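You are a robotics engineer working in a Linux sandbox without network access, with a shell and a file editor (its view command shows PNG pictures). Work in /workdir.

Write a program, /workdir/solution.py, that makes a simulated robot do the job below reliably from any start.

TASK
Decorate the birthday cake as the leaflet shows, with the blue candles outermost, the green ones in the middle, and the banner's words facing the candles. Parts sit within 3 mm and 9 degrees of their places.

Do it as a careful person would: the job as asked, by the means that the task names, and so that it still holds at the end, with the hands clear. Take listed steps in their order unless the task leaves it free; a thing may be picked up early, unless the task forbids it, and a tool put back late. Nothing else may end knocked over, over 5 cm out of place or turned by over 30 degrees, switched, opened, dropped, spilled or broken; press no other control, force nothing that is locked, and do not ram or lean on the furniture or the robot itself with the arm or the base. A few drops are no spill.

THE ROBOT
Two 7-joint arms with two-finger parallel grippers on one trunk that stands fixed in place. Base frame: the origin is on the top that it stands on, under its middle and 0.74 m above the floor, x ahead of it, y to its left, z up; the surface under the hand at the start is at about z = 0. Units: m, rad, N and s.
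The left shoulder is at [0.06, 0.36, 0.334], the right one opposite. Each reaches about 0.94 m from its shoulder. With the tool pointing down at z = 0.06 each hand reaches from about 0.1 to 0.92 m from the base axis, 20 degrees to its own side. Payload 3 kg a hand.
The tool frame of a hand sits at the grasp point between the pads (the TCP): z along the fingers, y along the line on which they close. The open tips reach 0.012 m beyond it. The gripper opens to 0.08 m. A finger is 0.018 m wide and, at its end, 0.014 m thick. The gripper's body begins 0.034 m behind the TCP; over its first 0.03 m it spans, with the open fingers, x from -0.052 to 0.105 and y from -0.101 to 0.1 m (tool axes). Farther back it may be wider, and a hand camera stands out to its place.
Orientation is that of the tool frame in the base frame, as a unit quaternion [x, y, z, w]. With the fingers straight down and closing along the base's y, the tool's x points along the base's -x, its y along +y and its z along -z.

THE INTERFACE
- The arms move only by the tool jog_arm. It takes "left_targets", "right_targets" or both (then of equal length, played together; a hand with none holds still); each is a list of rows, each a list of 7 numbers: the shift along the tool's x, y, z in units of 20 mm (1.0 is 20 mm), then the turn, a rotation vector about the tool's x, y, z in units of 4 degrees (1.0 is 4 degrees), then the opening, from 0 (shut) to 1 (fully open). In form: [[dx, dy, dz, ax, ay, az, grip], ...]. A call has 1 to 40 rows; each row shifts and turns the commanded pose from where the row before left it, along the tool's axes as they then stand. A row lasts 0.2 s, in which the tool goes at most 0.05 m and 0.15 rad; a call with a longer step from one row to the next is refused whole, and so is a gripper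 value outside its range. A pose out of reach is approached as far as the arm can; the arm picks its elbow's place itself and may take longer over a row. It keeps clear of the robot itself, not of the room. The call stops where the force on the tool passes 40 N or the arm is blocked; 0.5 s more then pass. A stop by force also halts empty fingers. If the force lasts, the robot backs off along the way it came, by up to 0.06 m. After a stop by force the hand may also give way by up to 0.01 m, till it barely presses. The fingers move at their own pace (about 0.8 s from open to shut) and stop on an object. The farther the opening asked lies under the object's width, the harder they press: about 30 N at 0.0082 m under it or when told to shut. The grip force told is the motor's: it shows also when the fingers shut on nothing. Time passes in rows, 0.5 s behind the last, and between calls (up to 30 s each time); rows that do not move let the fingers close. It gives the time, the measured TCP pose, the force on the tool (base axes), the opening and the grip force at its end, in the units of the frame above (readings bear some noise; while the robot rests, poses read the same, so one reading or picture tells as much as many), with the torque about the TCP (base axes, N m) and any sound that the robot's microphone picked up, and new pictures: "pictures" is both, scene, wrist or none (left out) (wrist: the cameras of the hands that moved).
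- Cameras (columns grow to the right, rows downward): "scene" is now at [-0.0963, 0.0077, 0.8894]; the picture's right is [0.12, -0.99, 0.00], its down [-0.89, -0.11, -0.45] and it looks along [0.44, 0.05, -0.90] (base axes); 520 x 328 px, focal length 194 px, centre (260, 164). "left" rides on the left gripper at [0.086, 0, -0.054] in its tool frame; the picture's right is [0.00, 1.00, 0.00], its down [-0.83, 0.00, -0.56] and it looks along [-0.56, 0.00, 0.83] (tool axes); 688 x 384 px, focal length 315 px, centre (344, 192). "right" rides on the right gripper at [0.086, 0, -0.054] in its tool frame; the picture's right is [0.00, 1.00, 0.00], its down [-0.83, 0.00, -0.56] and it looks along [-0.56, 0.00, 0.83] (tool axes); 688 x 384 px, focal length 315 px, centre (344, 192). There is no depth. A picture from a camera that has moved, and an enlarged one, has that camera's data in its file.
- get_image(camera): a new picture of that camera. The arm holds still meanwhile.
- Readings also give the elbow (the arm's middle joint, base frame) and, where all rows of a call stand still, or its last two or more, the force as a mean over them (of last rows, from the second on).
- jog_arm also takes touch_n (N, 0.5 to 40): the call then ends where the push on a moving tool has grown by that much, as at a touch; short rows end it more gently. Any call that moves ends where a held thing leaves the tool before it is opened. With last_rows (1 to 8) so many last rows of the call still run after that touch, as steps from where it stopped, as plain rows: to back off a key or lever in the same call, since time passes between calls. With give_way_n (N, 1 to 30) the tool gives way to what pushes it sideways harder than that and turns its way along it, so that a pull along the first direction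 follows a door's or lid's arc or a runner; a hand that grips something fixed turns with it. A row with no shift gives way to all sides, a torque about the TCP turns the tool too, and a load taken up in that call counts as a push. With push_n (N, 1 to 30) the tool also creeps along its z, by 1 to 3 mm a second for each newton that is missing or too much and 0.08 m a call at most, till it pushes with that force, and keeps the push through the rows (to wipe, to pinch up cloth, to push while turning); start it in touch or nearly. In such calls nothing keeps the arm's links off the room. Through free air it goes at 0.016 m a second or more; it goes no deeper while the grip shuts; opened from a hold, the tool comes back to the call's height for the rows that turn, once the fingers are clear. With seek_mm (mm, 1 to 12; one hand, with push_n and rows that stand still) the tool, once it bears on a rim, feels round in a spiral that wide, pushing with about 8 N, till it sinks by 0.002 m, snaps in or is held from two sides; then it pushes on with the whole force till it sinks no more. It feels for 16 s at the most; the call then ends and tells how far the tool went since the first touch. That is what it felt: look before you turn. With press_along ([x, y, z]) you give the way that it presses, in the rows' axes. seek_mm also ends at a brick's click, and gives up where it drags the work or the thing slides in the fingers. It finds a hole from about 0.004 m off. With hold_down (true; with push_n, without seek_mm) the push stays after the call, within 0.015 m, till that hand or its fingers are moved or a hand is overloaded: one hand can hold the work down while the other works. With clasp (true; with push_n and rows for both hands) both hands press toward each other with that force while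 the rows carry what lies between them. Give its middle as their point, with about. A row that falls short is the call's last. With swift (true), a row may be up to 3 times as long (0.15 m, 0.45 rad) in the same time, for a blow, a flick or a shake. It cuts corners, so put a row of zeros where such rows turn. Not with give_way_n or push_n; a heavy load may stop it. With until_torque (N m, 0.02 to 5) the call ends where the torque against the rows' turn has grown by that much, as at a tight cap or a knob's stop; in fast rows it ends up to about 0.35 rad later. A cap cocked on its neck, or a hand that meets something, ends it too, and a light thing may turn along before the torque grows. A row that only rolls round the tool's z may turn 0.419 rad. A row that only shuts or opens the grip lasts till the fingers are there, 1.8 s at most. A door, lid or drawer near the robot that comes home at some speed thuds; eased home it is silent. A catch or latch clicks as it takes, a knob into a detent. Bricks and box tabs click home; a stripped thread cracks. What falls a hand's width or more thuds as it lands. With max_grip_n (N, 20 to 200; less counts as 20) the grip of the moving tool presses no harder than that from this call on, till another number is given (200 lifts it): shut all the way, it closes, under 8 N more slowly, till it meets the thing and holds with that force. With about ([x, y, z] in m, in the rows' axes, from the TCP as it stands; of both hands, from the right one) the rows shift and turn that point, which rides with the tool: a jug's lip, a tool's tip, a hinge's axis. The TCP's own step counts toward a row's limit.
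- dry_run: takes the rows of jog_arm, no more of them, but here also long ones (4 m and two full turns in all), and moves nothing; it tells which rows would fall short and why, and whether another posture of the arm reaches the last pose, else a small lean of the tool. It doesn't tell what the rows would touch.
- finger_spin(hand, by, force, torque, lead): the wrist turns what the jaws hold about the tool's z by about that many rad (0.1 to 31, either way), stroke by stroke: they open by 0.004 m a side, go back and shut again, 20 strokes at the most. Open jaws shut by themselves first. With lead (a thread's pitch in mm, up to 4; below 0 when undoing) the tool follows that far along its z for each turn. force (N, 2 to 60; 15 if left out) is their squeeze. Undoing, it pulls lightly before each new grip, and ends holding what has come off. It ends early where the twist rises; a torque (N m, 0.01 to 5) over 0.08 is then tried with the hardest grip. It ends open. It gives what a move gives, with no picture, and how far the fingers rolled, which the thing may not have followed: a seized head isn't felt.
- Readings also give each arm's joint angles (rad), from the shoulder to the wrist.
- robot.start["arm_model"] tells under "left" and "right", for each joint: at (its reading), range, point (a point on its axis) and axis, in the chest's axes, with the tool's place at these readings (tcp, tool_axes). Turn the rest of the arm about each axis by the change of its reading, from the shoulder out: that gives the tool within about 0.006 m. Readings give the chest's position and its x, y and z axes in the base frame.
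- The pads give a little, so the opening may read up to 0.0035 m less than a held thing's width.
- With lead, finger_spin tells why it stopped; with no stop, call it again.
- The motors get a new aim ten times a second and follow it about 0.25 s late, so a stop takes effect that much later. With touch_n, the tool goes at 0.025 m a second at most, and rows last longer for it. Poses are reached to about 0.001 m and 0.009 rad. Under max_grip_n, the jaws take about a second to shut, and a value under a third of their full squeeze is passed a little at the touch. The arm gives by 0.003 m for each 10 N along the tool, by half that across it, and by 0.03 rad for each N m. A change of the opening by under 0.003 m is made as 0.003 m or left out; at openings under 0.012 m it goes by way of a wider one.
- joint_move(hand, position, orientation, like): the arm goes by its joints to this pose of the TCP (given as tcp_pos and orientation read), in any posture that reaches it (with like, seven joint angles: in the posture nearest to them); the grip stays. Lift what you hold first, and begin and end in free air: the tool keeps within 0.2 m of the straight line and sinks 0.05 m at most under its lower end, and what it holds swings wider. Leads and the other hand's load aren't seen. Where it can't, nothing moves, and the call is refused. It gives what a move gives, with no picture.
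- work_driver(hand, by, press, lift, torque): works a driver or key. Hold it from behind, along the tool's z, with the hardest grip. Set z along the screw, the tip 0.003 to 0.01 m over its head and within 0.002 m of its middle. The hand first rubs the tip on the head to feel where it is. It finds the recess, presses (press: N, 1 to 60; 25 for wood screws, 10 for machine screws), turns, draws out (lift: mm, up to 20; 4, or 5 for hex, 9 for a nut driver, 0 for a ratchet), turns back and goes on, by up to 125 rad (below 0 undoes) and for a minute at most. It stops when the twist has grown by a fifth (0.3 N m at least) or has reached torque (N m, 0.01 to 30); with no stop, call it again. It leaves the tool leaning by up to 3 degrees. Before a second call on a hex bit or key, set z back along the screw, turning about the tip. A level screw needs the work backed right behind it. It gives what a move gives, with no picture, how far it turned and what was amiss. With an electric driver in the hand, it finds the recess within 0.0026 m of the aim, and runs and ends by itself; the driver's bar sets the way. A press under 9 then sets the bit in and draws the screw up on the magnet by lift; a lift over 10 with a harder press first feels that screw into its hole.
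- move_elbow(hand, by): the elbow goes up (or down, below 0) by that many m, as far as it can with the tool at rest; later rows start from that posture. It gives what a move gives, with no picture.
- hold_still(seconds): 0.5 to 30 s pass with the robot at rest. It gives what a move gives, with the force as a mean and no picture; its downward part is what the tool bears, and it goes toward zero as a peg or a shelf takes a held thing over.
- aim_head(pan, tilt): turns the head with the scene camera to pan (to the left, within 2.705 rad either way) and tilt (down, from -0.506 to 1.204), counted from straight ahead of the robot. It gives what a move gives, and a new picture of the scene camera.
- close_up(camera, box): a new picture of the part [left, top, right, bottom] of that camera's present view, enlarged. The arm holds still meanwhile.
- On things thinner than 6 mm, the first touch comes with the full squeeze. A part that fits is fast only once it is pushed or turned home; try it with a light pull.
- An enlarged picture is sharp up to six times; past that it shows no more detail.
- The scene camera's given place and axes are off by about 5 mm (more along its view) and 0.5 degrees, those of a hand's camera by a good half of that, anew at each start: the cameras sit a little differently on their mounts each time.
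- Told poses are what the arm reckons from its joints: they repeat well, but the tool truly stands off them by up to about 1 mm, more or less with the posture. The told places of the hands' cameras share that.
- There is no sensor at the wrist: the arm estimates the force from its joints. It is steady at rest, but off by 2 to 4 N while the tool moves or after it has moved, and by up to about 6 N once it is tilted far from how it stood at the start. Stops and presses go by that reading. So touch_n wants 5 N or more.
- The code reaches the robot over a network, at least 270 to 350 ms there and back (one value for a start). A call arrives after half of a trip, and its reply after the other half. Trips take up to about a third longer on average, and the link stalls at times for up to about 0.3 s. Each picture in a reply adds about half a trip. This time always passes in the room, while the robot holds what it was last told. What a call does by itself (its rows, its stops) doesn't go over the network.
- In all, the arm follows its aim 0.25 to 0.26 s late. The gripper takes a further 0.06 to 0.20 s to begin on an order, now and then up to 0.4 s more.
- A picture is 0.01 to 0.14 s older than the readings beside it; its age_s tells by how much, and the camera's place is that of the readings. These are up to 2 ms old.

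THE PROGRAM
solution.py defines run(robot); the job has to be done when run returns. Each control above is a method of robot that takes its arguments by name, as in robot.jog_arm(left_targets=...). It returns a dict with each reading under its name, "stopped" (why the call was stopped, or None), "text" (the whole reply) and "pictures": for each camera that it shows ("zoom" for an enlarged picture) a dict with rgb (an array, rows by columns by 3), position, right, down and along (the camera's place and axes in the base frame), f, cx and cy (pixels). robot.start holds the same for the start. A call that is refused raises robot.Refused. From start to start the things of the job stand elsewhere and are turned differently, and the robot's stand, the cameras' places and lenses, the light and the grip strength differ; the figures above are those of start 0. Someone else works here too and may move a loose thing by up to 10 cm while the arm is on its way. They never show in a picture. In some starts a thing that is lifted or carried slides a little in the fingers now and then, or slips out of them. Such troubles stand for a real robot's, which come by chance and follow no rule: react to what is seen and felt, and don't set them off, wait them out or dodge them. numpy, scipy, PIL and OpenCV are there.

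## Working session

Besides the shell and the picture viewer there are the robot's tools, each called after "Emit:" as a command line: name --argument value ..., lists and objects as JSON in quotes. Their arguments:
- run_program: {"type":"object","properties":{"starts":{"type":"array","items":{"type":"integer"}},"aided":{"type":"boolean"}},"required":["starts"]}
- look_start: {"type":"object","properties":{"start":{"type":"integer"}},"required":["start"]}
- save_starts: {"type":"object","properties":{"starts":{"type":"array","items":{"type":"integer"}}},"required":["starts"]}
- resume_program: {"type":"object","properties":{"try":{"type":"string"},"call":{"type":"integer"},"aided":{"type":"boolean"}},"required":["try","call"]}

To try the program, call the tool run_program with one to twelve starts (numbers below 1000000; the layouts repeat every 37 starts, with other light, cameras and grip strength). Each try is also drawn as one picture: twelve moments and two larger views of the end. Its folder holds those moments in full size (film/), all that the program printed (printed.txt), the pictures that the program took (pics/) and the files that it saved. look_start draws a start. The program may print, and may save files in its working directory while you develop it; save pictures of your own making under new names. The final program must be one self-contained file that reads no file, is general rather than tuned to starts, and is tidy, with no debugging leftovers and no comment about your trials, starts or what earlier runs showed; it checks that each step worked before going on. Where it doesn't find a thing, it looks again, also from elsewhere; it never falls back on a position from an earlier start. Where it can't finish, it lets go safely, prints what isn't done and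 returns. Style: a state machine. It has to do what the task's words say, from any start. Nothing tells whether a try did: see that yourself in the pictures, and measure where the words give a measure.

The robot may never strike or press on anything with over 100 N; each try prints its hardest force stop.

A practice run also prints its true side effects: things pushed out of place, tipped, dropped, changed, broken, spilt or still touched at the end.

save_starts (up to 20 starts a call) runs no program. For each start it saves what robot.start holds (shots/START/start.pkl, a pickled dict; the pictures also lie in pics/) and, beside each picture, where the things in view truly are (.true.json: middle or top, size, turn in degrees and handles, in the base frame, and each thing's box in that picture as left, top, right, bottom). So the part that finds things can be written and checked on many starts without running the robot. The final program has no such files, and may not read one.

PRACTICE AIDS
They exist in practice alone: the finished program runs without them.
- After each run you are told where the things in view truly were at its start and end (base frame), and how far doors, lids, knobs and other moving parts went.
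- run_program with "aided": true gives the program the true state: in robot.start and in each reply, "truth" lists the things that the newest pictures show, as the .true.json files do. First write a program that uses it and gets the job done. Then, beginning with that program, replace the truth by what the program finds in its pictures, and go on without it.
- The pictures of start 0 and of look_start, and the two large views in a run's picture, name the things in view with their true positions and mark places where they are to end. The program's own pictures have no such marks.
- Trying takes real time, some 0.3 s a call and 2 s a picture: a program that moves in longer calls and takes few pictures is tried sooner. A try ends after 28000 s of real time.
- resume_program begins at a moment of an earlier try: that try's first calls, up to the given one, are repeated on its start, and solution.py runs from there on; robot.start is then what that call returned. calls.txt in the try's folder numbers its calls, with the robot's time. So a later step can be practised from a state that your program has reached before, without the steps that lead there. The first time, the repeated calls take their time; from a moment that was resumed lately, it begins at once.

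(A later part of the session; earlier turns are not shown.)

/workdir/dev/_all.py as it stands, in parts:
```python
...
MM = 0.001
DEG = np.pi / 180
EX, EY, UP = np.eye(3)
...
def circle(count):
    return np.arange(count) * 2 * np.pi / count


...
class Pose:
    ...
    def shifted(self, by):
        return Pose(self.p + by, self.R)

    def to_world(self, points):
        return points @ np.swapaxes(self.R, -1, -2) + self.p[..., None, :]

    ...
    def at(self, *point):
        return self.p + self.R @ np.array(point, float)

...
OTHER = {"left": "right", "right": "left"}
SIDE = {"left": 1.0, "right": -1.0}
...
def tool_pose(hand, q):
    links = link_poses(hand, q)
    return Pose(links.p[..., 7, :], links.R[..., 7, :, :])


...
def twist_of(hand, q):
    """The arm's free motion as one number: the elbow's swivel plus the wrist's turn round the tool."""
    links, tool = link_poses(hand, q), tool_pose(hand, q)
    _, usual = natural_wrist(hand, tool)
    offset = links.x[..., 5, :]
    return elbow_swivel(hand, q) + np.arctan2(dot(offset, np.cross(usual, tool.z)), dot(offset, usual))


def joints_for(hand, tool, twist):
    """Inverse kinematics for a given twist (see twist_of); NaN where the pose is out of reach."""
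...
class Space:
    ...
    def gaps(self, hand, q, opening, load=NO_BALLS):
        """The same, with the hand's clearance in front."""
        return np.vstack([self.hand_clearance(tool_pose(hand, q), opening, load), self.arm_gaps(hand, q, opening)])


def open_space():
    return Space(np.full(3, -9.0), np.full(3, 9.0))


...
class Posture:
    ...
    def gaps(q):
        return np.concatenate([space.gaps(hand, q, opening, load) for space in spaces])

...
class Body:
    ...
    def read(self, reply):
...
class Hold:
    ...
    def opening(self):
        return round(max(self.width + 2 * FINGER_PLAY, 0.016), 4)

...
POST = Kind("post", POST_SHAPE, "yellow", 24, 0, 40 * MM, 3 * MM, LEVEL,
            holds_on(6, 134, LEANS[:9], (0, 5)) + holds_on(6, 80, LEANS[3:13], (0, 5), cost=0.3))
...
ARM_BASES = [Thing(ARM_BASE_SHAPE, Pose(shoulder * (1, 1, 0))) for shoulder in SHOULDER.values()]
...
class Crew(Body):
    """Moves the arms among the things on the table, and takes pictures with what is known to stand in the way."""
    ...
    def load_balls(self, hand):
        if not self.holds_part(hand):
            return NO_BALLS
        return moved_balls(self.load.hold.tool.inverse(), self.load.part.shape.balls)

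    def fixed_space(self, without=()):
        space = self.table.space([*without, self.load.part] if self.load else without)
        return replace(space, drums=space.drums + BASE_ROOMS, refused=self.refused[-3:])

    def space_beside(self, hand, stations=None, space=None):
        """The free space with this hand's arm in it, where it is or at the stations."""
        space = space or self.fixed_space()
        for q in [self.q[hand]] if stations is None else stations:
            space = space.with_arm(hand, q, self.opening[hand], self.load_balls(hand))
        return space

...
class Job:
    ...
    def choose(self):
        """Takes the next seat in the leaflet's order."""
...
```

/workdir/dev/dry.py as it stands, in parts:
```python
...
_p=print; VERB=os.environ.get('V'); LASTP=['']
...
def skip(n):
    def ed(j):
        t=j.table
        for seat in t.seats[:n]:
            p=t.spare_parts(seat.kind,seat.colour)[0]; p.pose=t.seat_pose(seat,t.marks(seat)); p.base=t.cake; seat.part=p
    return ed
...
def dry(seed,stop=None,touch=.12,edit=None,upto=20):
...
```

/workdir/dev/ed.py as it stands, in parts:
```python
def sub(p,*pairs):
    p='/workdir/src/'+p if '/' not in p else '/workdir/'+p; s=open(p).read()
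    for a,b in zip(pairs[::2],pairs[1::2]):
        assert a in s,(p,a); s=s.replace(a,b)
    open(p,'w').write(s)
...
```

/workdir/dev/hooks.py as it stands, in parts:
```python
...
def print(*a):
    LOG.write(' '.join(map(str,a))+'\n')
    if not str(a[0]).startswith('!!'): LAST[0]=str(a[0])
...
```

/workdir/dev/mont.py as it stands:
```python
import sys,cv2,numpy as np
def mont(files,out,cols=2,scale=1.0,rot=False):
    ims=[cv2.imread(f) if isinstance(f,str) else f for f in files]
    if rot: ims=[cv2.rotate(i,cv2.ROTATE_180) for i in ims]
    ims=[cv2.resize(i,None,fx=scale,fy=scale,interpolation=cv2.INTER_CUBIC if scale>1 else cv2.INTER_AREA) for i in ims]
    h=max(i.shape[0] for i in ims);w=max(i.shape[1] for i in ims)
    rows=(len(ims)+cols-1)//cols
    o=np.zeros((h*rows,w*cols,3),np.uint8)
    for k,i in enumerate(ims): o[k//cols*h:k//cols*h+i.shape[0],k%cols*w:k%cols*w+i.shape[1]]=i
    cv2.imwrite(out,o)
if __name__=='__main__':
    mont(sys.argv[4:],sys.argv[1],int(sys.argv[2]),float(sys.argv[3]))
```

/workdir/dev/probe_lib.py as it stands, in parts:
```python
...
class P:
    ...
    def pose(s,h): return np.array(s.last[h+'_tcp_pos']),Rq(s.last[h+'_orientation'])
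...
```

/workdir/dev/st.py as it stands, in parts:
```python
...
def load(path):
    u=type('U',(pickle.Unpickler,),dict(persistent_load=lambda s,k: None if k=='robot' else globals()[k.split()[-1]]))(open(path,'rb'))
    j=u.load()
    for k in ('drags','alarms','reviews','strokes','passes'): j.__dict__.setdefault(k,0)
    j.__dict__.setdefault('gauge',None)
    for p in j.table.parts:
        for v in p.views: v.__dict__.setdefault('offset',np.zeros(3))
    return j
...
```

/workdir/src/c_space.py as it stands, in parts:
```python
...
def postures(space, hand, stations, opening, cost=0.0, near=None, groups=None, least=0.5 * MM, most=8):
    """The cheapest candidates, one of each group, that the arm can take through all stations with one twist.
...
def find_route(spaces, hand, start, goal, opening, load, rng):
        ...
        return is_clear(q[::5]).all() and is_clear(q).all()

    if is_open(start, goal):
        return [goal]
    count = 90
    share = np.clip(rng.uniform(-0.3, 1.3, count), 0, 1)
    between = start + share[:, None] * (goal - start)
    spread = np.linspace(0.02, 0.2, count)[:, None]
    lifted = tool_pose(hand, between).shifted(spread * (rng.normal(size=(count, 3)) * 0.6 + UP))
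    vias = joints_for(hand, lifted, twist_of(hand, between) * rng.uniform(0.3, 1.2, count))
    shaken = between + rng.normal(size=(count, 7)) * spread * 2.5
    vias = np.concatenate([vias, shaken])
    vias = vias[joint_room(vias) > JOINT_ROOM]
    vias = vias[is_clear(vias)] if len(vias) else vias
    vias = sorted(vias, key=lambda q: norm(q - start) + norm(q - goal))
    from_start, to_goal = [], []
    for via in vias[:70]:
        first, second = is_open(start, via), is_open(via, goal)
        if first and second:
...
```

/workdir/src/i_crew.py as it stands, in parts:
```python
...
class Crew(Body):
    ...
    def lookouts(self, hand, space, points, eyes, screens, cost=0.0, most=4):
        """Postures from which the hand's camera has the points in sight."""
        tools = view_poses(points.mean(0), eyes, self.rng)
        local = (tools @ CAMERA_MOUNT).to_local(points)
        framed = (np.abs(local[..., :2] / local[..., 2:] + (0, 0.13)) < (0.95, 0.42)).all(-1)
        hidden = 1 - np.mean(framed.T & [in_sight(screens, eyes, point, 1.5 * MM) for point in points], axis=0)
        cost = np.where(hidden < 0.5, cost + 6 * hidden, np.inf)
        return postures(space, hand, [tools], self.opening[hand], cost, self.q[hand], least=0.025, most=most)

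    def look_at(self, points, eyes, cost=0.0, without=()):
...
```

```bash
cd /workdir; cat dev/hooks.py dev/mk.sh dev/dd.sh dev/st.py dev/t_seats.py dev/ctx.sh dev/tr.sh dev/ed.py
```

```text
# ======================= DEV HOOKS
import pickle,time,os,sys,traceback,io
np.set_printoptions(suppress=True,linewidth=170,precision=1)
LOG=open('log.txt','w',buffering=1); _print=print; T0=time.time()
LAST=['']; QLOG=open('q.txt','w',buffering=1)
def print(*a):
    LOG.write(' '.join(map(str,a))+'\n')
    if not str(a[0]).startswith('!!'): LAST[0]=str(a[0])
class Spy:
    def __init__(s,robot): s.r=robot; s.start=robot.start; s.Refused=robot.Refused; s.truth=robot.start.get('truth',[]); s.calls=DEV.get('call',0); s.time=0; s.pics=0
    def __getattr__(s,name):
        f=getattr(s.r,name)
        def call(**k):
            try: r=f(**k)
            except s.Refused as e:
                print('    REFUSED',name,e,np.round(k.get('like',[]),3).tolist(),'from',{h:q.round(3).tolist() for h,q in JOB[0].crew.q.items()}); raise
            s.calls+=1; s.truth=r.get('truth',s.truth); s.time=r.get('time',s.time); s.pics+=len(r.get('pictures') or {})
            for t in r.get('truth',[]):
                if t['name'] in ('birthday cake','cake','candle stand','rose stand') or 'cake' in t['name'] or 'stand' in t['name']:
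                    c=np.array(t['centre']); o=s.__dict__.setdefault('big',{}).setdefault(t['name'],(c,t['yaw']))
                    if norm(c-o[0])>.0015: print(f"    MOVED [{s.calls}] {t['name']} {o[0]/MM} {o[1]} -> {c/MM} {t['yaw']}"); s.big[t['name']]=(c,t['yaw'])
            if name=='jog_arm':
                h='left' if 'left_targets' in k else 'right'; rows=np.array(k[h+'_targets'])
                print(f"    [{s.calls}] jog {h} n={len(rows)} d={rows[:,:3].sum(0)*20} g={rows[-1,6]*80:.1f} open={r[h+'_opening']*1e3:.1f} F={np.array(r[h+'_contact_force'])}",r['stopped'] or '')
            elif name=='joint_move':
                h=k['hand']; print(f"    [{s.calls}] move {h} {np.array(k['position'])*1e3} dq={np.abs(np.array(r[h+'_joint angles'])-k['like']).max():.2f} open={r[h+'_opening']*1e3:.1f}",r['stopped'] or '')
            if name in('jog_arm','joint_move'): QLOG.write(f"{s.calls} {name} {h} {list(r['left_joint angles'])} {list(r['right_joint angles'])} {k.get('like')}\n")
            snd=[l for l in r.get('text','').split('\n') if 'sound' in l.lower() or 'heard' in l.lower()]
            if snd and 'none' not in snd[0].lower(): print('    SOUND',snd)
            return r
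        return call
JOB=[0]; NFIT=[0]; QUIET=[0]
def _overlay(shape,fit,views,tag):
    ims=[]
    for v,sh in zip(views,fit.shifts):
        im=np.clip(v.rgb[:,:,::-1]*(130/max(v.rgb.mean(),60)),0,255).astype(np.uint8).copy()
        o=shape.outline(fit.pose,v)
        for u,w in v.project(fit.pose.to_world(o.points))+sh: cv2.circle(im,(int(u*8),int(w*8)),9,(0,255,0),-1,cv2.LINE_AA,3)
        ims.append(cv2.resize(im,(688,384)))
    NFIT[0]+=1; os.makedirs('fits',exist_ok=True)
    im=np.hstack(ims[:3]); cv2.putText(im,f'{NFIT[0]} {tag} {np.round(fit.support,2).tolist()}',(4,18),0,.6,(0,255,255),2)
    cv2.imwrite(f'fits/{NFIT[0]:03d}.jpg',im,[1,70])
    return NFIT[0]
def _name(shape): return next((k.name for k in (ROSE,HOLDER,POST,CANDLE,STAR,BANNER) if k.shape is shape),'board' if shape in (STAND_SHAPE,BOARD_SHAPE) else 'pads' if shape is OPEN_PADS else 'hole')
def _report(shape,pose,fit,views,tag):
    n=_overlay(shape,fit,views,tag)
    d=(fit.pose.at(*shape.middle)-pose.at(*shape.middle))/MM
    print(f"  fit#{n} {tag} {_name(shape)} q={fit.quality:.2f} sup={np.round(fit.support,2).tolist()} seen={np.round(fit.seen).astype(int).tolist()} strain={fit.strain:.1f} d={d} rot={fit.pose.gap_to(pose)[1]/DEG:.1f} at={fit.pose.at(*shape.middle)/MM} tilt={angle_between(fit.pose.z,UP)/DEG:.1f}")
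_fit=fit_pose
def fit_pose(shape,pose,freedom,views,rng,count=1200):
    fit=_fit(shape,pose,freedom,views,rng,count)
    if not QUIET[0]: _report(shape,pose,fit,views,sys._getframe(1).f_code.co_name)
    return fit
_best=best_fits
def best_fits(shape,*a,**k):
    QUIET[0]+=1; fits=_best(shape,*a,**k); QUIET[0]-=1
    if not QUIET[0]: _report(shape,fits[0].pose,fits[0],a[1],sys._getframe(1).f_code.co_name)
    return fits
_loose=Table.fit_loose
def _fl(s,kind,spot,views,rivals=()):
    QUIET[0]+=1; fit=_loose(s,kind,spot,views,rivals); QUIET[0]-=1; _report(kind.shape,fit.pose,fit,views,'fit_loose'); return fit
Table.fit_loose=_fl
_m=Pattern.matches
def _ma(s,*a,**k):
    r=_m(s,*a,**k)
    if sys._getframe(1).f_code.co_name=='has_moved': print(f'  stay {s.colour} {len(s.on)} {r[0][1]:.2f}')
    return r
Pattern.matches=_ma
class _P(pickle.Pickler):
    def persistent_id(s,o): return s.names.get(id(o))
def _consts(): return {k:v for k,v in globals().items() if isinstance(v,(Kind,Shape)) and k.isupper()}
def _save(job,path):
    with open(path,'wb') as f:
        p=_P(f); p.names={id(v):k for k,v in _consts().items()}; p.names[id(job.crew.robot)]='robot'
        p.names.update({id(v):'class '+k for k,v in globals().items() if isinstance(v,type) and v.__module__==__name__})
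        p.dump(job)
def _load(path,robot):
    u=type('U',(pickle.Unpickler,),dict(persistent_load=lambda s,k: robot if k=='robot' else globals()[k.split()[-1]]))(open(path,'rb'))
    j=u.load()
    for k in ('drags','alarms','reviews','strokes','passes'): j.__dict__.setdefault(k,0)
    j.__dict__.setdefault('gauge',None)
    for p in j.table.parts:
        for v in p.views: v.__dict__.setdefault('offset',np.zeros(3))
    return j
View.__getstate__=lambda s:{k:v for k,v in s.__dict__.items() if k not in('tensor','edge_distance','logs','colour_numbers')}
def run(robot):
    robot=Spy(robot); troubles=[]
    if DEV.get('state'):
        job=_load(DEV['state'],robot); job.crew.read(robot.start); state=getattr(job,DEV.get('enter','choose'))
    else: job=Job(robot); state=job.prepare
    JOB[0]=job; os.makedirs('states',exist_ok=True)
    if 'setup' in DEV: DEV['setup'](job)
    try:
        while state:
            name=state.__name__; t=time.process_time()
            if name in DEV.get('save',('choose',)):
                os.makedirs('states',exist_ok=True); _save(job,f'states/{robot.calls:04d}_{name}.pkl')
            print(f"== {name} call={robot.calls} t={robot.time:.0f} real={time.time()-T0:.0f} cpu={time.process_time():.0f} pics={robot.pics} seat={job.seat}")
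            if name=='approach' or name=='align':
                r=job.reach; print(f"  reach {r.hand} w={r.hold.width/MM:.0f} lean={angle_between(r.hold.tool.z,-UP)/DEG:.0f} cost={r.cost:.1f} at={r.tool.p/MM} z={r.tool.z.round(2).tolist()}")
            if name in DEV.get('before',{}): DEV['before'][name](job)
            state=job.step(state)
            if state==job.recover or name=='start_over':
                print('!! TROUBLE'); _save(job,f'states/{robot.calls:04d}_trouble.pkl'); troubles.append(f'{robot.calls}:{LAST[0]}')
                if len(troubles)>=DEV.get('troubles',99): break
            if name=='check' and job.seat.part:
                c=job.seat.part.middle; near=[t for t in robot.truth if norm(np.array(t['centre'])-c)<.02]
                print('  truth',[(t['name'],(np.array(t['centre'])/MM).round().tolist(),t['tilt'],t['yaw']) for t in near],'mine',c/MM)
            if sum(s.part is not None for s in job.table.seats)>=DEV.get('parts',99): break
    except Exception:
        print(traceback.format_exc()); _print(traceback.format_exc()[-700:])
    _print('done',sum(s.part is not None for s in job.table.seats),f't={robot.time:.0f} real={time.time()-T0:.0f} cpu={time.process_time():.0f}',troubles)
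#!/bin/bash
# usage: mk.sh 'dict(parts=2)'
cd /workdir; { cat src/*.py; echo; echo "DEV=${1:-dict()}"; cat dev/hooks.py; } > solution.py; python -m py_compile solution.py
#!/bin/bash
# dd.sh seeds... : two dry runs at a time
cd /workdir; export OMP_NUM_THREADS=1; mkdir -p /tmp/dry; printf '%s\n' "$@" | xargs -P2 -I{} sh -c 'python dev/dry.py {} > /tmp/dry/{}.txt 2>&1'; for s in "$@"; do tail -n 14 /tmp/dry/$s.txt; done
exec(open('/workdir/dev/lib.py').read())
View.__getstate__=lambda s:s.__dict__
def load(path):
    u=type('U',(pickle.Unpickler,),dict(persistent_load=lambda s,k: None if k=='robot' else globals()[k.split()[-1]]))(open(path,'rb'))
    j=u.load()
    for k in ('drags','alarms','reviews','strokes','passes'): j.__dict__.setdefault(k,0)
    j.__dict__.setdefault('gauge',None)
    for p in j.table.parts:
        for v in p.views: v.__dict__.setdefault('offset',np.zeros(3))
    return j
def why(space,hand,tools,opening,stations=None):
    st=stations or stations_of(tools)
    for i in range(len(st[0].p)):
        S=[s[[i]] for s in st]; hc=[round(space.hand_clearance(s,opening)[0]/MM,1) for s in S]; best=None
        for tw in TWISTS:
            q=np.array([joints_for(hand,s,tw)[0] for s in S]); jr=np.nan_to_num(joint_room(q),nan=-9)
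            ac=space.arm_gaps(hand,np.nan_to_num(q),opening).min(0)
            sc=min(jr.min()-JOINT_ROOM,(ac.min()-.005)*5)
            if best is None or sc>best[0]: best=(sc,round(tw/DEG),jr.round(2).tolist(),(ac/MM).round().tolist(),q[jr.argmin()].round(1).tolist())
        print(hand,i,hc,best[1:])
# for each layout and cake yaw: the cheapest direct seating cost of each seat
exec(open('/workdir/dev/dry.py').read().split("if __name__")[0])
for seed in map(int,sys.argv[1:]):
    s,t=make(seed); j=J[0]=Job(Fake()); j.table=j.crew.table=t; out=[]
    for k,seat in enumerate(t.seats):
        sp=j.crew.fixed_space(t.spare_parts(seat.kind,seat.colour))
        r=[x for hand in HANDS for x in seat_reaches(t,sp,hand,seat,seat.kind.holds,seat.kind.drop)[:1]]
        b=min(r,key=lambda x:x.cost,default=None); out.append(f'{b.hand[0]}{b.cost:.1f}' if b else '----')
        p=t.spare_parts(seat.kind,seat.colour)[0]; p.pose=t.seat_pose(seat,t.marks(seat)); p.base=t.cake; seat.part=p
    _p(f'{seed:3d}',t.cake.pose.p[:2].round(2),f'{t.cake.pose.yaw/DEG:4.0f}',' '.join(out),flush=True)
ctx () 
{ 
    grep -n "\[$2\]" runs/018_start$1/log.txt | head -1 | cut -d: -f1 | xargs -I{} awk -v n={} -v a=$3 -v b=$4 'NR>=n-a && NR<=n+b {print substr($0,1,170)}' runs/018_start$1/log.txt;
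    echo ------
}
#!/bin/bash
# tr.sh run [before] [which]: context before troubles
awk -v B=${2:-8} -v W="${3:-}" '{ if ($0 !~ /^      alt/) {buf[++n]=$0} } /!! TROUBLE/{k++; if (W=="" || index(","W",", ","k",")) {for(i=n-B;i<n;i++) if(i>last) print substr(buf[i],1,'${4:-190}'); print "-----"}; last=n}' /workdir/runs/$1/log.txt
def sub(p,*pairs):
    p='/workdir/src/'+p if '/' not in p else '/workdir/'+p; s=open(p).read()
    for a,b in zip(pairs[::2],pairs[1::2]):
        assert a in s,(p,a); s=s.replace(a,b)
    open(p,'w').write(s)
def between(p,a,b,new):
    p='/workdir/src/'+p if '/' not in p else '/workdir/'+p; s=open(p).read()
    i=s.index(a); j=s.index(b,i) if b else len(s); open(p,'w').write(s[:i]+new+s[j:])
```

```bash
cd /workdir; cat dev/dry.py; (timeout 550 dev/dd.sh 0:0:6 1:3:4 2>&1 | tail -40)
```

```text
# kinematic dry run of the whole job on made-up layouts: dry.py seed [seed ...]
exec(open('/workdir/dev/st.py').read())
import traceback
TABLES=pickle.load(open('/workdir/dev/tables.pkl','rb'))
def make(seed,touch=0):
    rng=np.random.default_rng(seed); s=seed%100; var=seed//100; D=TABLES[s]
    t=Table(np.random.default_rng(0)); t.cake=Thing(CAKE_SHAPE,Pose(*D['cake'])@Pose(R=turn(UP,np.array(var*np.pi/2))))
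    t.stand=Thing(STAND_SHAPE,Pose(*D['stand'])); t.boards=[Thing(RACK_SHAPE if r else BOARD_SHAPE,Pose(*p)) for r,p in D['boards']]
    t.leaflets=[Thing(LEAFLET_SHAPE,Pose(*p)) for p in D['leaflets']]; t.back_wall,t.right_wall=D['walls']
    t.clutter=[Thing(Shape(block((-c[0]/MM,-c[1]/MM,0),c/MM)),Pose(*p)) for c,p in D['clutter']]
    cols=list(rng.permutation(list(CANDLE_SPOTS.values())))
    t.parts=[Part(k.shape,t.stand.pose@Pose(MM*np.array(at)),k,k.colour or cols.pop(),t.stand) for k,at in STOCK]
    L=list(D['loose'])
    while sum(r for r,_ in L)<3: L.append((True,(np.array([.2,.0,.04]),turn(EY,np.array(2.5)))))
    while len(L)<9: L.append((False,(np.array([.2,.08,.001]),turn(EY,np.array(68*DEG)))))
    for r,p in L:
        k=ROSE if r else HOLDER; pose=Pose(*p); c=pose.at(*k.shape.middle)
        for _ in range(30 if var else 0):
            R=turn(UP,rng.uniform(0,7))@pose.R; new=Pose(c-R@k.shape.middle+rng.normal(size=3)*(.012,.012,0),R); sp=t.space()
            if replace(sp,low=sp.low-UP).distance(new.to_world(k.shape.balls[:,:3])).min()>0 and pose.to_world(k.shape.corners)[:,2].min()<.003: pose=new; break
        t.parts.append(Part(k.shape,pose,k,k.colour))
    return s,t
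class Fake:
    class Refused(Exception): pass
    start=pickle.load(open('/workdir/shots/0/start.pkl','rb'))
lean=lambda h: round(np.arctan2(h.tool.z[0],-h.tool.z[2])/DEG) if abs(h.tool.y[1])>.99 else round(angle_between(h.tool.z,-UP)/DEG)+.1
NOTES=[]; J=[None]
def note(*a): NOTES.append(' '.join(map(str,a))); VERB and _p('   ',*a)
_p=print; VERB=os.environ.get('V'); LASTP=['']
def print(*a): LASTP[0]=str(a[0])
def f_jog(s,hand,*targets,speed=.2,opening=None,**o):
    j=J[0]
    if opening is not None:
        s.grip[hand]=opening; s.opening[hand]=round(opening if opening>0 else (s.load.hold.width if s.holds_part(hand) else j._w)-.0007,4)
    for t in targets:
        line=s.aim[hand].toward(t,np.linspace(0,1,6)); q=joints_for(hand,line,twist_of(hand,s.q[hand]))
        if not (joint_room(q)>0).all(): note('jog out of range',j._state,joint_room(q).min().round(2)); q=np.where(np.isnan(q),s.q[hand],q)
        sp=s.fixed_space([j.part,*j.ignored] if j.part else [])
        if j._state not in('hand_over','prepare'): sp=s.space_beside(OTHER[hand],space=sp)
        c=sp.gaps(hand,q,s.opening[hand]).min()
        if c<-.001 and j._state!='prepare': note('jog clearance',j._state,j.part.kind.name,round(c/MM,1))
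        s.q[hand]=q[-1]; s.aim[hand]=s.tool[hand]=t
Body.jog=f_jog
def f_move(s,hand,q,splits=3): s.q[hand]=q; s.aim[hand]=s.tool[hand]=tool_pose(hand,q); J[0]._moves+=1; return True
Body.joint_move=f_move
def f_pic(s,hand,box=None):
    v=View(s.camera(hand),FOCAL_LENGTH,PICTURE_SIZE/2)
    if box is not None:
        k=688/(box[2]-box[0]); v=View(v.pose,v.f*k,(v.centre-box[:2])*k)
    return v
Body.picture=f_pic
Table.has_moved=lambda *a:False; Table.refit_board=lambda *a:None
def f_fit(shape,pose,freedom,views,rng,count=0):
    seen=[shape.outline(pose,v).lengths.sum() for v in views]; who=sys._getframe(1).f_code.co_name; j=J[0]
    if who=='register' and len(views)>3 or who=='fit_seated' and len(views)>2: note('poor view',who,j._state,j.part.kind.name,np.round(seen),j.reach.hand,round(j.reach.hold.width/MM),lean(j.reach.hold),j.seat.spot)
    if who=='measure_held' and j._fresh:
        j._fresh=False; pose=freedom.apply(pose,rng.normal(size=6)*.5)
    return Fit(pose,np.array([.9*(x>3) for x in seen]),np.array(seen),np.zeros((len(views),2)),0.)
fit_pose=f_fit; colour_share=lambda part,colour,view: float(part.colour==colour)
_grip=Job.grip
def f_grip(s,hand,tool,hold,*a): s._w=hold.width; s._fresh=True; _grip(s,hand,tool,hold,*a)
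Job.grip=f_grip; Job.survey=lambda s:s.carry if s.crew.load else s.choose; Job.survey.__name__='survey'
Table.grounded=lambda s,shape,pose,view:pose
def f_search(s):
    s.table.parts.append(s.part); s.part.pose=Table.grounded(s.table,0,s.part.pose,0); return s.choose
def f_gather(s,hand,view):
    if s._state=='rake':
        p=s._forgot; tip=s.crew.carried().pose.p; d=(tip-p.middle)*(1,1,0); p.pose=p.pose.shifted(.4*d); p.is_stuck=None; s.table.parts.append(p); note('raked',p.kind.name,(p.middle/MM).round()); return
    p=s.part; p.is_stuck=None; p.pose=p.pose.shifted((s.table.ground(p.middle[None])[0]+.0002-p.corners[:,2].min())*UP); p.failures=0; s.table.parts.append(p); note('dragged',p.kind.name,0)
Job.gather=f_gather; _forget=Job.forget
def f_forget(s,p): s._forgot=p; _forget(s,p)
Job.forget=f_forget
f_search.__name__='search'; Job.search=f_search
def skip(n):
    def ed(j):
        t=j.table
        for seat in t.seats[:n]:
            p=t.spare_parts(seat.kind,seat.colour)[0]; p.pose=t.seat_pose(seat,t.marks(seat)); p.base=t.cake; seat.part=p
    return ed
Table.fit_loose=lambda s,k,p,v,r:r[0]
def dry(seed,stop=None,touch=.12,edit=None,upto=20):
    if isinstance(seed,str):
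        j=J[0]=load(f"/workdir/runs/{seed.replace('@','/states/')}_choose.pkl"); t=j.table; s=-1; j.crew.robot=Fake(); j._moves=0; j._fresh=False
        upto=min(upto+sum(x.part is not None for x in t.seats),20)
        for x in t.seats+t.parts: x.failures=0
    else:
        s,t=make(seed,touch); j=J[0]=Job(Fake()); j.table=j.crew.table=t; j._moves=0; j._fresh=False; j._state='prepare'; j.prepare()
        j.hunt=Search(t,t.boards[0].pose.p)
    NOTES.clear(); state=j.choose; T={}; n={}; tr=[]; t00=time.process_time()
    if edit: edit(j)
    while state:
        j._state=name=state.__name__; t0=time.process_time()
        VERB and _p(name,j.seat,(j.reach.hand,round(j.reach.hold.width/MM),round(angle_between(j.reach.hold.tool.z,-UP)/DEG),round(j.reach.cost,1)) if name in('approach','align') else '')
        nxt=j.step(state); T[name]=T.get(name,0)+time.process_time()-t0; n[name]=n.get(name,0)+1
        if nxt==j.recover:
            tr.append(f'{j.seat.kind.name[:8]}{j.seat.spot}:{name}:{LASTP[0]}'); VERB and _p('!!',LASTP[0])
            if stop and stop in LASTP[0]: return j
        state=nxt
        if len(tr)>8 or upto<20 and j.table.seats[upto-1].part: break
    from collections import Counter
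    _p(f'seed {seed} lay {s} yaw {t.cake.pose.yaw/DEG:.0f} done {sum(x.part is not None for x in t.seats)} cpu {time.process_time()-t00:.0f} passes {n.get("hand_over",0)} moves {j._moves}',{k:round(v) for k,v in T.items() if v>8})
    for k,c in Counter(tr).items(): _p('    T',c,k)
    for k,c in list(Counter(x.split('[')[0] if 'poor' in x else ' '.join(x.split()[:-1]) for x in NOTES).items()): _p('    N',c,k,[x for x in NOTES if x.startswith(k)][0][len(k):])
    return j
if __name__=='__main__':
    for a in sys.argv[1:]:
        a,lo,hi=(a.split(':')+['0','20'])[:3] if a.count(':')!=1 else a.split(':')+['20']
        dry(a if '@' in a else int(a),edit=skip(int(lo)),upto=int(hi))
seed 0 lay 0 yaw -91 done 6 cpu 115 passes 3 moves 46 {'choose': 15, 'carry': 13, 'align': 75}
    T 2 post(-60, 48):align:the left camera gets no view of the seat
seed 1 lay 1 yaw 92 done 4 cpu 68 passes 0 moves 9 {'carry': 20, 'rake': 37}
    N 1 raked candle holder [185. 341.   13.]
    N 1 raked candle holder [204. 355.   13.]
```

```bash
cd /workdir; cat > dev/t_o1.py <<'E'
exec(open('/workdir/dev/dry.py').read().split("if __name__")[0])
_lk=Crew.lookouts
def lk(s,hand,space,*a,**k):
    t0=time.process_time(); r=_lk(s,hand,space,*a,**k); _p('   lookouts',hand,len(r),[round(p.cost,1) for p in r],round(time.process_time()-t0,1)); return r
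Crew.lookouts=lk
_tt=Crew.try_travel
def tt(s,hand,goal):
    t0=time.process_time(); q0=s.q[hand]; r=_tt(s,hand,goal)
    if not r:
        spaces = s.fixed_space(), s.space_beside(OTHER[hand], space=open_space())
        g=np.concatenate([sp.gaps(hand,np.array([q0,goal]),s.opening[hand],s.load_balls(hand)) for sp in spaces])
        _p('   FAIL travel',J[0]._state,hand,q0.round(2),goal.round(2),(g.T/MM).round().clip(-99,99).tolist(),tool_pose(hand,q0).p.round(2),tool_pose(hand,goal).p.round(2),round(time.process_time()-t0,1))
    return r
Crew.try_travel=tt
for a in sys.argv[1:]:
    a,lo,hi=a.split(':'); dry(int(a),edit=skip(int(lo)),upto=int(hi))
E
export OMP_NUM_THREADS=1; timeout 550 python dev/t_o1.py 0:0:6 2>&1 | cut -c1-260 | tail -60
```

```text
   lookouts left 4 [np.float64(1.9), np.float64(1.9), np.float64(2.4), np.float64(2.4)] 0.6
   lookouts left 4 [np.float64(2.5), np.float64(2.6), np.float64(3.0), np.float64(3.4)] 1.1
   lookouts left 4 [np.float64(1.4), np.float64(1.5), np.float64(1.6), np.float64(1.6)] 0.2
   lookouts left 4 [np.float64(1.4), np.float64(1.4), np.float64(1.4), np.float64(1.5)] 0.3
   FAIL travel align left [-0.3  -0.38  0.    2.07 -0.15  1.59 -1.56] [-0.21 -0.19  1.47  2.58 -0.95  0.95 -2.87] [[40.0, 99.0, 66.0, 99.0, 40.0, 99.0, 66.0, 99.0], [40.0, 42.0, 97.0, 99.0, 40.0, 99.0, 97.0, 99.0]] [0.44 0.51 0.48] [0.3  0.01 0.2 ] 3.2
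   FAIL travel align left [-0.3  -0.38  0.    2.07 -0.15  1.59 -1.56] [ 0.3  -0.15  0.77  2.73 -0.46  0.49 -3.3 ] [[40.0, 99.0, 66.0, 99.0, 40.0, 99.0, 66.0, 99.0], [40.0, 70.0, 94.0, 99.0, 40.0, 93.0, 94.0, 99.0]] [0.44 0.51 0.48] [0.28 0.02 0.16] 2.9
   FAIL travel align left [-0.3  -0.38  0.    2.07 -0.15  1.59 -1.56] [ 0.26 -0.18  0.92  2.54 -0.88  1.03 -3.19] [[40.0, 99.0, 66.0, 99.0, 40.0, 99.0, 66.0, 99.0], [40.0, 58.0, 99.0, 99.0, 40.0, 87.0, 99.0, 99.0]] [0.44 0.51 0.48] [0.33 0.02 0.24] 2.7
   FAIL travel align left [-0.3  -0.38  0.    2.07 -0.15  1.59 -1.56] [ 0.22 -0.29  0.95  2.72 -1.09  0.83  1.3 ] [[40.0, 99.0, 66.0, 99.0, 40.0, 99.0, 66.0, 99.0], [40.0, 55.0, 58.0, 99.0, 32.0, 99.0, 58.0, 99.0]] [0.44 0.51 0.48] [0.32 0.05 0.22] 2.9
   lookouts left 4 [np.float64(1.3), np.float64(1.3), np.float64(1.4), np.float64(1.4)] 0.3
   FAIL travel align left [-0.18 -0.43 -0.33  1.96  0.19  1.64 -1.21] [ 0.53  0.11  0.64  2.51 -0.91  1.    0.49] [[40.0, 99.0, 59.0, 99.0, 40.0, 99.0, 59.0, 99.0], [40.0, 73.0, 99.0, 99.0, 40.0, 54.0, 99.0, 99.0]] [0.43 0.54 0.54] [0.3  0.02 0.15] 3.0
   FAIL travel align left [-0.18 -0.43 -0.33  1.96  0.19  1.64 -1.21] [ 1.57  0.3  -0.45  2.25 -0.77  1.1   1.31] [[40.0, 99.0, 59.0, 99.0, 40.0, 99.0, 59.0, 99.0], [36.0, 48.0, 93.0, 99.0, 40.0, 38.0, 93.0, 99.0]] [0.43 0.54 0.54] [ 0.37 -0.01  0.16] 3.3
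   FAIL travel align left [-0.18 -0.43 -0.33  1.96  0.19  1.64 -1.21] [ 1.14  0.23  0.16  2.39 -1.27  1.52 -3.05] [[40.0, 99.0, 59.0, 99.0, 40.0, 99.0, 59.0, 99.0], [36.0, 55.0, 89.0, 99.0, 40.0, 68.0, 89.0, 99.0]] [0.43 0.54 0.54] [0.35 0.01 0.21] 3.0
   FAIL travel align left [-0.18 -0.43 -0.33  1.96  0.19  1.64 -1.21] [-0.19 -0.22  1.29  2.63 -0.94  0.6  -3.13] [[40.0, 99.0, 59.0, 99.0, 40.0, 99.0, 59.0, 99.0], [40.0, 75.0, 80.0, 99.0, 40.0, 91.0, 80.0, 99.0]] [0.43 0.54 0.54] [0.32 0.   0.19] 3.1
   lookouts left 4 [np.float64(1.4), np.float64(1.4), np.float64(1.4), np.float64(1.5)] 0.3
   FAIL travel align left [-0.18 -0.43 -0.33  1.96  0.19  1.64 -1.21] [-0.35 -0.24  1.49  2.67 -1.    0.74 -2.9 ] [[40.0, 99.0, 59.0, 99.0, 40.0, 99.0, 59.0, 99.0], [33.0, 62.0, 66.0, 99.0, 40.0, 87.0, 66.0, 99.0]] [0.43 0.54 0.54] [0.32 0.05 0.17] 3.3
   FAIL travel align left [-0.18 -0.43 -0.33  1.96  0.19  1.64 -1.21] [ 1.13  0.05  0.01  2.54 -1.42  1.13 -2.65] [[40.0, 99.0, 59.0, 99.0, 40.0, 99.0, 59.0, 99.0], [39.0, 92.0, 99.0, 99.0, 40.0, 33.0, 99.0, 99.0]] [0.43 0.54 0.54] [0.38 0.02 0.21] 2.9
   FAIL travel align left [-0.18 -0.43 -0.33  1.96  0.19  1.64 -1.21] [-0.32 -0.18  1.42  2.53 -0.9   0.79 -3.11] [[40.0, 99.0, 59.0, 99.0, 40.0, 99.0, 59.0, 99.0], [40.0, 74.0, 99.0, 99.0, 40.0, 65.0, 99.0, 99.0]] [0.43 0.54 0.54] [0.34 0.   0.21] 3.6
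   FAIL travel align left [-0.18 -0.43 -0.33  1.96  0.19  1.64 -1.21] [ 0.18 -0.23  1.05  2.73 -0.91  0.82  1.32] [[40.0, 99.0, 59.0, 99.0, 40.0, 99.0, 59.0, 99.0], [40.0, 46.0, 57.0, 99.0, 40.0, 99.0, 57.0, 99.0]] [0.43 0.54 0.54] [0.29 0.05 0.18] 2.9
   lookouts left 4 [np.float64(1.3), np.float64(1.5), np.float64(1.6), np.float64(1.7)] 0.4
   FAIL travel align left [-0.34 -0.2  -0.01  1.8  -0.25  2.03 -0.15] [ 0.01 -0.13  1.22  2.67 -0.61  1.    0.79] [[40.0, 99.0, 76.0, 99.0, 40.0, 99.0, 76.0, 99.0], [40.0, 33.0, 89.0, 99.0, 40.0, 90.0, 89.0, 99.0]] [0.4  0.55 0.51] [0.26 0.08 0.16] 3.2
   FAIL travel align left [-0.34 -0.2  -0.01  1.8  -0.25  2.03 -0.15] [ 0.3   0.04  0.95  2.53 -1.31  1.32 -3.09] [[40.0, 99.0, 76.0, 99.0, 40.0, 99.0, 76.0, 99.0], [40.0, 70.0, 98.0, 99.0, 40.0, 50.0, 98.0, 99.0]] [0.4  0.55 0.51] [0.35 0.03 0.23] 3.1
   FAIL travel align left [-0.34 -0.2  -0.01  1.8  -0.25  2.03 -0.15] [ 1.28 -0.26 -0.19  2.86 -0.8   0.57  0.9 ] [[40.0, 99.0, 76.0, 99.0, 40.0, 99.0, 76.0, 99.0], [40.0, 79.0, 94.0, 99.0, 40.0, 95.0, 94.0, 99.0]] [0.4  0.55 0.51] [0.24 0.05 0.17] 3.2
   FAIL travel align left [-0.34 -0.2  -0.01  1.8  -0.25  2.03 -0.15] [ 0.13 -0.19  1.13  2.56 -0.97  0.94 -2.61] [[40.0, 99.0, 76.0, 99.0, 40.0, 99.0, 76.0, 99.0], [40.0, 42.0, 99.0, 99.0, 40.0, 91.0, 99.0, 99.0]] [0.4  0.55 0.51] [ 0.31 -0.01  0.23] 3.0
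   lookouts left 4 [np.float64(1.3), np.float64(1.3), np.float64(1.5), np.float64(1.7)] 0.3
   lookouts left 4 [np.float64(1.5), np.float64(1.6), np.float64(1.6), np.float64(1.7)] 0.3
   FAIL travel align left [-0.19 -0.11  0.19  2.76  1.11  1.12 -1.44] [ 1.1   0.04  0.15  2.48 -1.42  0.97 -3.37] [[40.0, 99.0, 80.0, 99.0, 40.0, 99.0, 80.0, 99.0], [40.0, 49.0, 98.0, 99.0, 40.0, 83.0, 98.0, 99.0]] [0.38 0.23 0.17] [ 0.32 -0.06  0.21] 3.1
   FAIL travel align left [-0.19 -0.11  0.19  2.76  1.11  1.12 -1.44] [ 1.58  0.26 -0.33  2.2  -0.59  1.33  1.8 ] [[40.0, 99.0, 80.0, 99.0, 40.0, 99.0, 80.0, 99.0], [40.0, 37.0, 39.0, 99.0, 40.0, 41.0, 39.0, 99.0]] [0.38 0.23 0.17] [ 0.3  -0.03  0.19] 3.6
   FAIL travel align left [-0.19 -0.11  0.19  2.76  1.11  1.12 -1.44] [ 1.51  0.15 -0.24  2.46 -1.6   0.99 -2.75] [[40.0, 99.0, 80.0, 99.0, 40.0, 99.0, 80.0, 99.0], [29.0, 38.0, 99.0, 99.0, 40.0, 90.0, 99.0, 99.0]] [0.38 0.23 0.17] [ 0.33 -0.07  0.19] 3.6
   lookouts right 4 [np.float64(2.4), np.float64(2.5), np.float64(2.5), np.float64(2.7)] 0.5
seed 0 lay 0 yaw -91 done 6 cpu 106 passes 3 moves 46 {'choose': 14, 'carry': 12, 'align': 69}
    T 2 post(-60, 48):align:the left camera gets no view of the seat
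```

```bash
cd /workdir; cat > /tmp/e.py <<'E'
exec(open('/workdir/dev/ed.py').read())
sub('c_space.py','''    lifted = tool_pose(hand, between).shifted(spread * (rng.normal(size=(count, 3)) * 0.6 + UP))
    vias = joints_for(hand, lifted, twist_of(hand, between) * rng.uniform(0.3, 1.2, count))
''','''    tools, (up, back, out) = tool_pose(hand, between), rng.uniform(0, 1.3, (3, count, 1)) ** 2
    away = up * UP - back * tools.z + out * SIDE[hand] * EY + 0.4 * rng.normal(size=(count, 3))
    vias = joints_for(hand, tools.shifted(spread * away), twist_of(hand, between) * rng.uniform(0.3, 1.2, count))
''')
sub('i_crew.py','''        return postures(space, hand, [tools], self.opening[hand], cost, self.q[hand], least=0.025, most=most)
''','''        sides = (np.arctan2(*(eyes - points.mean(0))[:, :2].T) / (40 * DEG) + 5).astype(int)
        return postures(space, hand, [tools], self.opening[hand], cost, self.q[hand], sides, 0.025, most)
''')
E
python /tmp/e.py; cat dev/lib.py | head -12; export OMP_NUM_THREADS=1; timeout 550 python dev/t_o1.py 0:0:6 2>&1 | cut -c1-260 | sed 's/np.float64//g' | tail -40
```

```text
import glob,os
_src=''.join(open(f).read() for f in sorted(glob.glob('/workdir/src/*.py')))
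open('/workdir/dev/_all.py','w').write(_src)
exec(compile(_src,'/workdir/dev/_all.py','exec'))
import pickle,json,time
np.set_printoptions(suppress=True,linewidth=170,precision=4)
import sys; sys.path.insert(0,'/workdir/dev')
from mont import mont
def recs(run,tag=None):
    out=[]
    for f in sorted(glob.glob(run+'/rec*.pkl')):
        d=pickle.load(open(f,'rb')); d['file']=f
   lookouts left 4 [(1.8), (2.3), (2.5), (5.1)] 1.0
   lookouts left 4 [(2.0), (2.1), (3.0), (5.0)] 0.8
   lookouts left 4 [(1.4), (1.8), (2.6), (2.9)] 0.4
   lookouts left 4 [(1.4), (1.5), (1.6), (1.8)] 0.3
   lookouts left 4 [(1.4), (1.5), (1.7), (1.7)] 0.4
   FAIL travel align left [-0.43  0.08  0.19  2.72  1.11  1.38 -1.16] [ 0.04 -0.22  1.2   2.63 -1.    1.    1.63] [[40.0, 99.0, 71.0, 99.0, 40.0, 99.0, 71.0, 99.0], [40.0, 50.0, 82.0, 99.0, 40.0, 98.0, 82.0, 99.0]] [0.37 0.26 0.17] [0.31 0.04 0.22] 3.1
   FAIL travel align left [-0.43  0.08  0.19  2.72  1.11  1.38 -1.16] [ 0.21  0.11  1.11  2.35 -1.06  1.1  -3.33] [[40.0, 99.0, 71.0, 99.0, 40.0, 99.0, 71.0, 99.0], [40.0, 40.0, 75.0, 99.0, 40.0, 46.0, 75.0, 99.0]] [0.37 0.26 0.17] [ 0.29 -0.08  0.23] 3.0
   FAIL travel align left [-0.43  0.08  0.19  2.72  1.11  1.38 -1.16] [ 1.01  0.22  0.26  2.29 -1.19  0.93  1.74] [[40.0, 99.0, 71.0, 99.0, 40.0, 99.0, 71.0, 99.0], [40.0, 74.0, 60.0, 99.0, 40.0, 27.0, 60.0, 99.0]] [0.37 0.26 0.17] [ 0.31 -0.11  0.18] 3.6
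   lookouts right 4 [(1.4), (1.7), (2.7), (12.0)] 0.4
   lookouts right 4 [(5.4), (10.0), (12.3), (13.9)] 0.5
seed 0 lay 0 yaw -91 done 6 cpu 51 passes 3 moves 37 {'choose': 13, 'carry': 11, 'align': 17}
```

```bash
cd /workdir; cat > dev/t_top.py <<'E'
exec(open('/workdir/dev/st.py').read())
def top(t,tag,S=420):
    im=np.full((int(.95*S),int(1.25*S),3),255,np.uint8)
    P=lambda p:np.int32(np.stack([(.55-p[...,1])*S,(.8-p[...,0])*S],-1))
    for th,c in [(t.cake,(200,150,255)),(t.stand,(80,160,200)),*[(b,(120,200,220)) for b in t.boards],*[(b,(200,200,200)) for b in t.leaflets+ARM_BASES],*[(b,(60,80,130)) for b in t.clutter],*[(p,(0,0,200)) for p in t.parts]]:
        for s in th.shape.solids: cv2.fillConvexPoly(im,cv2.convexHull(P(th.pose.to_world(s.corners))),c)
    for s in t.seats: cv2.circle(im,tuple(map(int,P(t.cake.pose.at(*MM*np.array(s.spot),0)))),3,(0,200,0) if s.kind is POST else (0,0,0),-1)
    cv2.line(im,tuple(map(int,P(np.array([0,t.right_wall])))),tuple(map(int,P(np.array([1,t.right_wall])))),(0,0,0))
    cv2.putText(im,f'{tag} {t.cake.pose.p[:2].round(3)} {t.cake.pose.yaw/DEG:.0f}',(5,20),0,.6,(0,0,0),1); return im
if __name__=='__main__':
    ims=[top(load(sorted(glob.glob(f'runs/{r}/states/*choose.pkl'))[0]).table,r) for r in sys.argv[1:]]
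    while len(ims)%3: ims.append(ims[0]*0)
    cv2.imwrite('v/a.png',np.vstack([np.hstack(ims[i:i+3]) for i in range(0,len(ims),3)]))
E
python dev/t_top.py 018_start41 018_start49 018_start42 018_start43 017_start18 018_start51; python - <<'E'
import pickle,numpy as np
T=pickle.load(open('/workdir/dev/tables.pkl','rb'))
for k in sorted(T): print(k,np.round(T[k]['cake'][0][:2],3),round(float(np.hypot(T[k]['cake'][0][0]-.06,T[k]['cake'][0][1]+.36)),3),end=' | ')
E
```

```text
0 [0.352 0.042] 0.497 | 1 [ 0.322 -0.055] 0.402 | 2 [ 0.291 -0.04 ] 0.395 | 3 [0.302 0.108] 0.527 | 4 [ 0.261 -0.26 ] 0.225 | 5 [ 0.306 -0.25 ] 0.27 | 6 [ 0.364 -0.34 ] 0.305 | 8 [ 0.338 -0.155] 0.345 | 9 [0.355 0.059] 0.512 | 11 [ 0.393 -0.06 ] 0.448 | 13 [ 0.365 -0.098] 0.402 | 17 [ 0.36  -0.044] 0.436 | 18 [ 0.365 -0.314] 0.308 | 19 [ 0.255 -0.151] 0.286 | 
```

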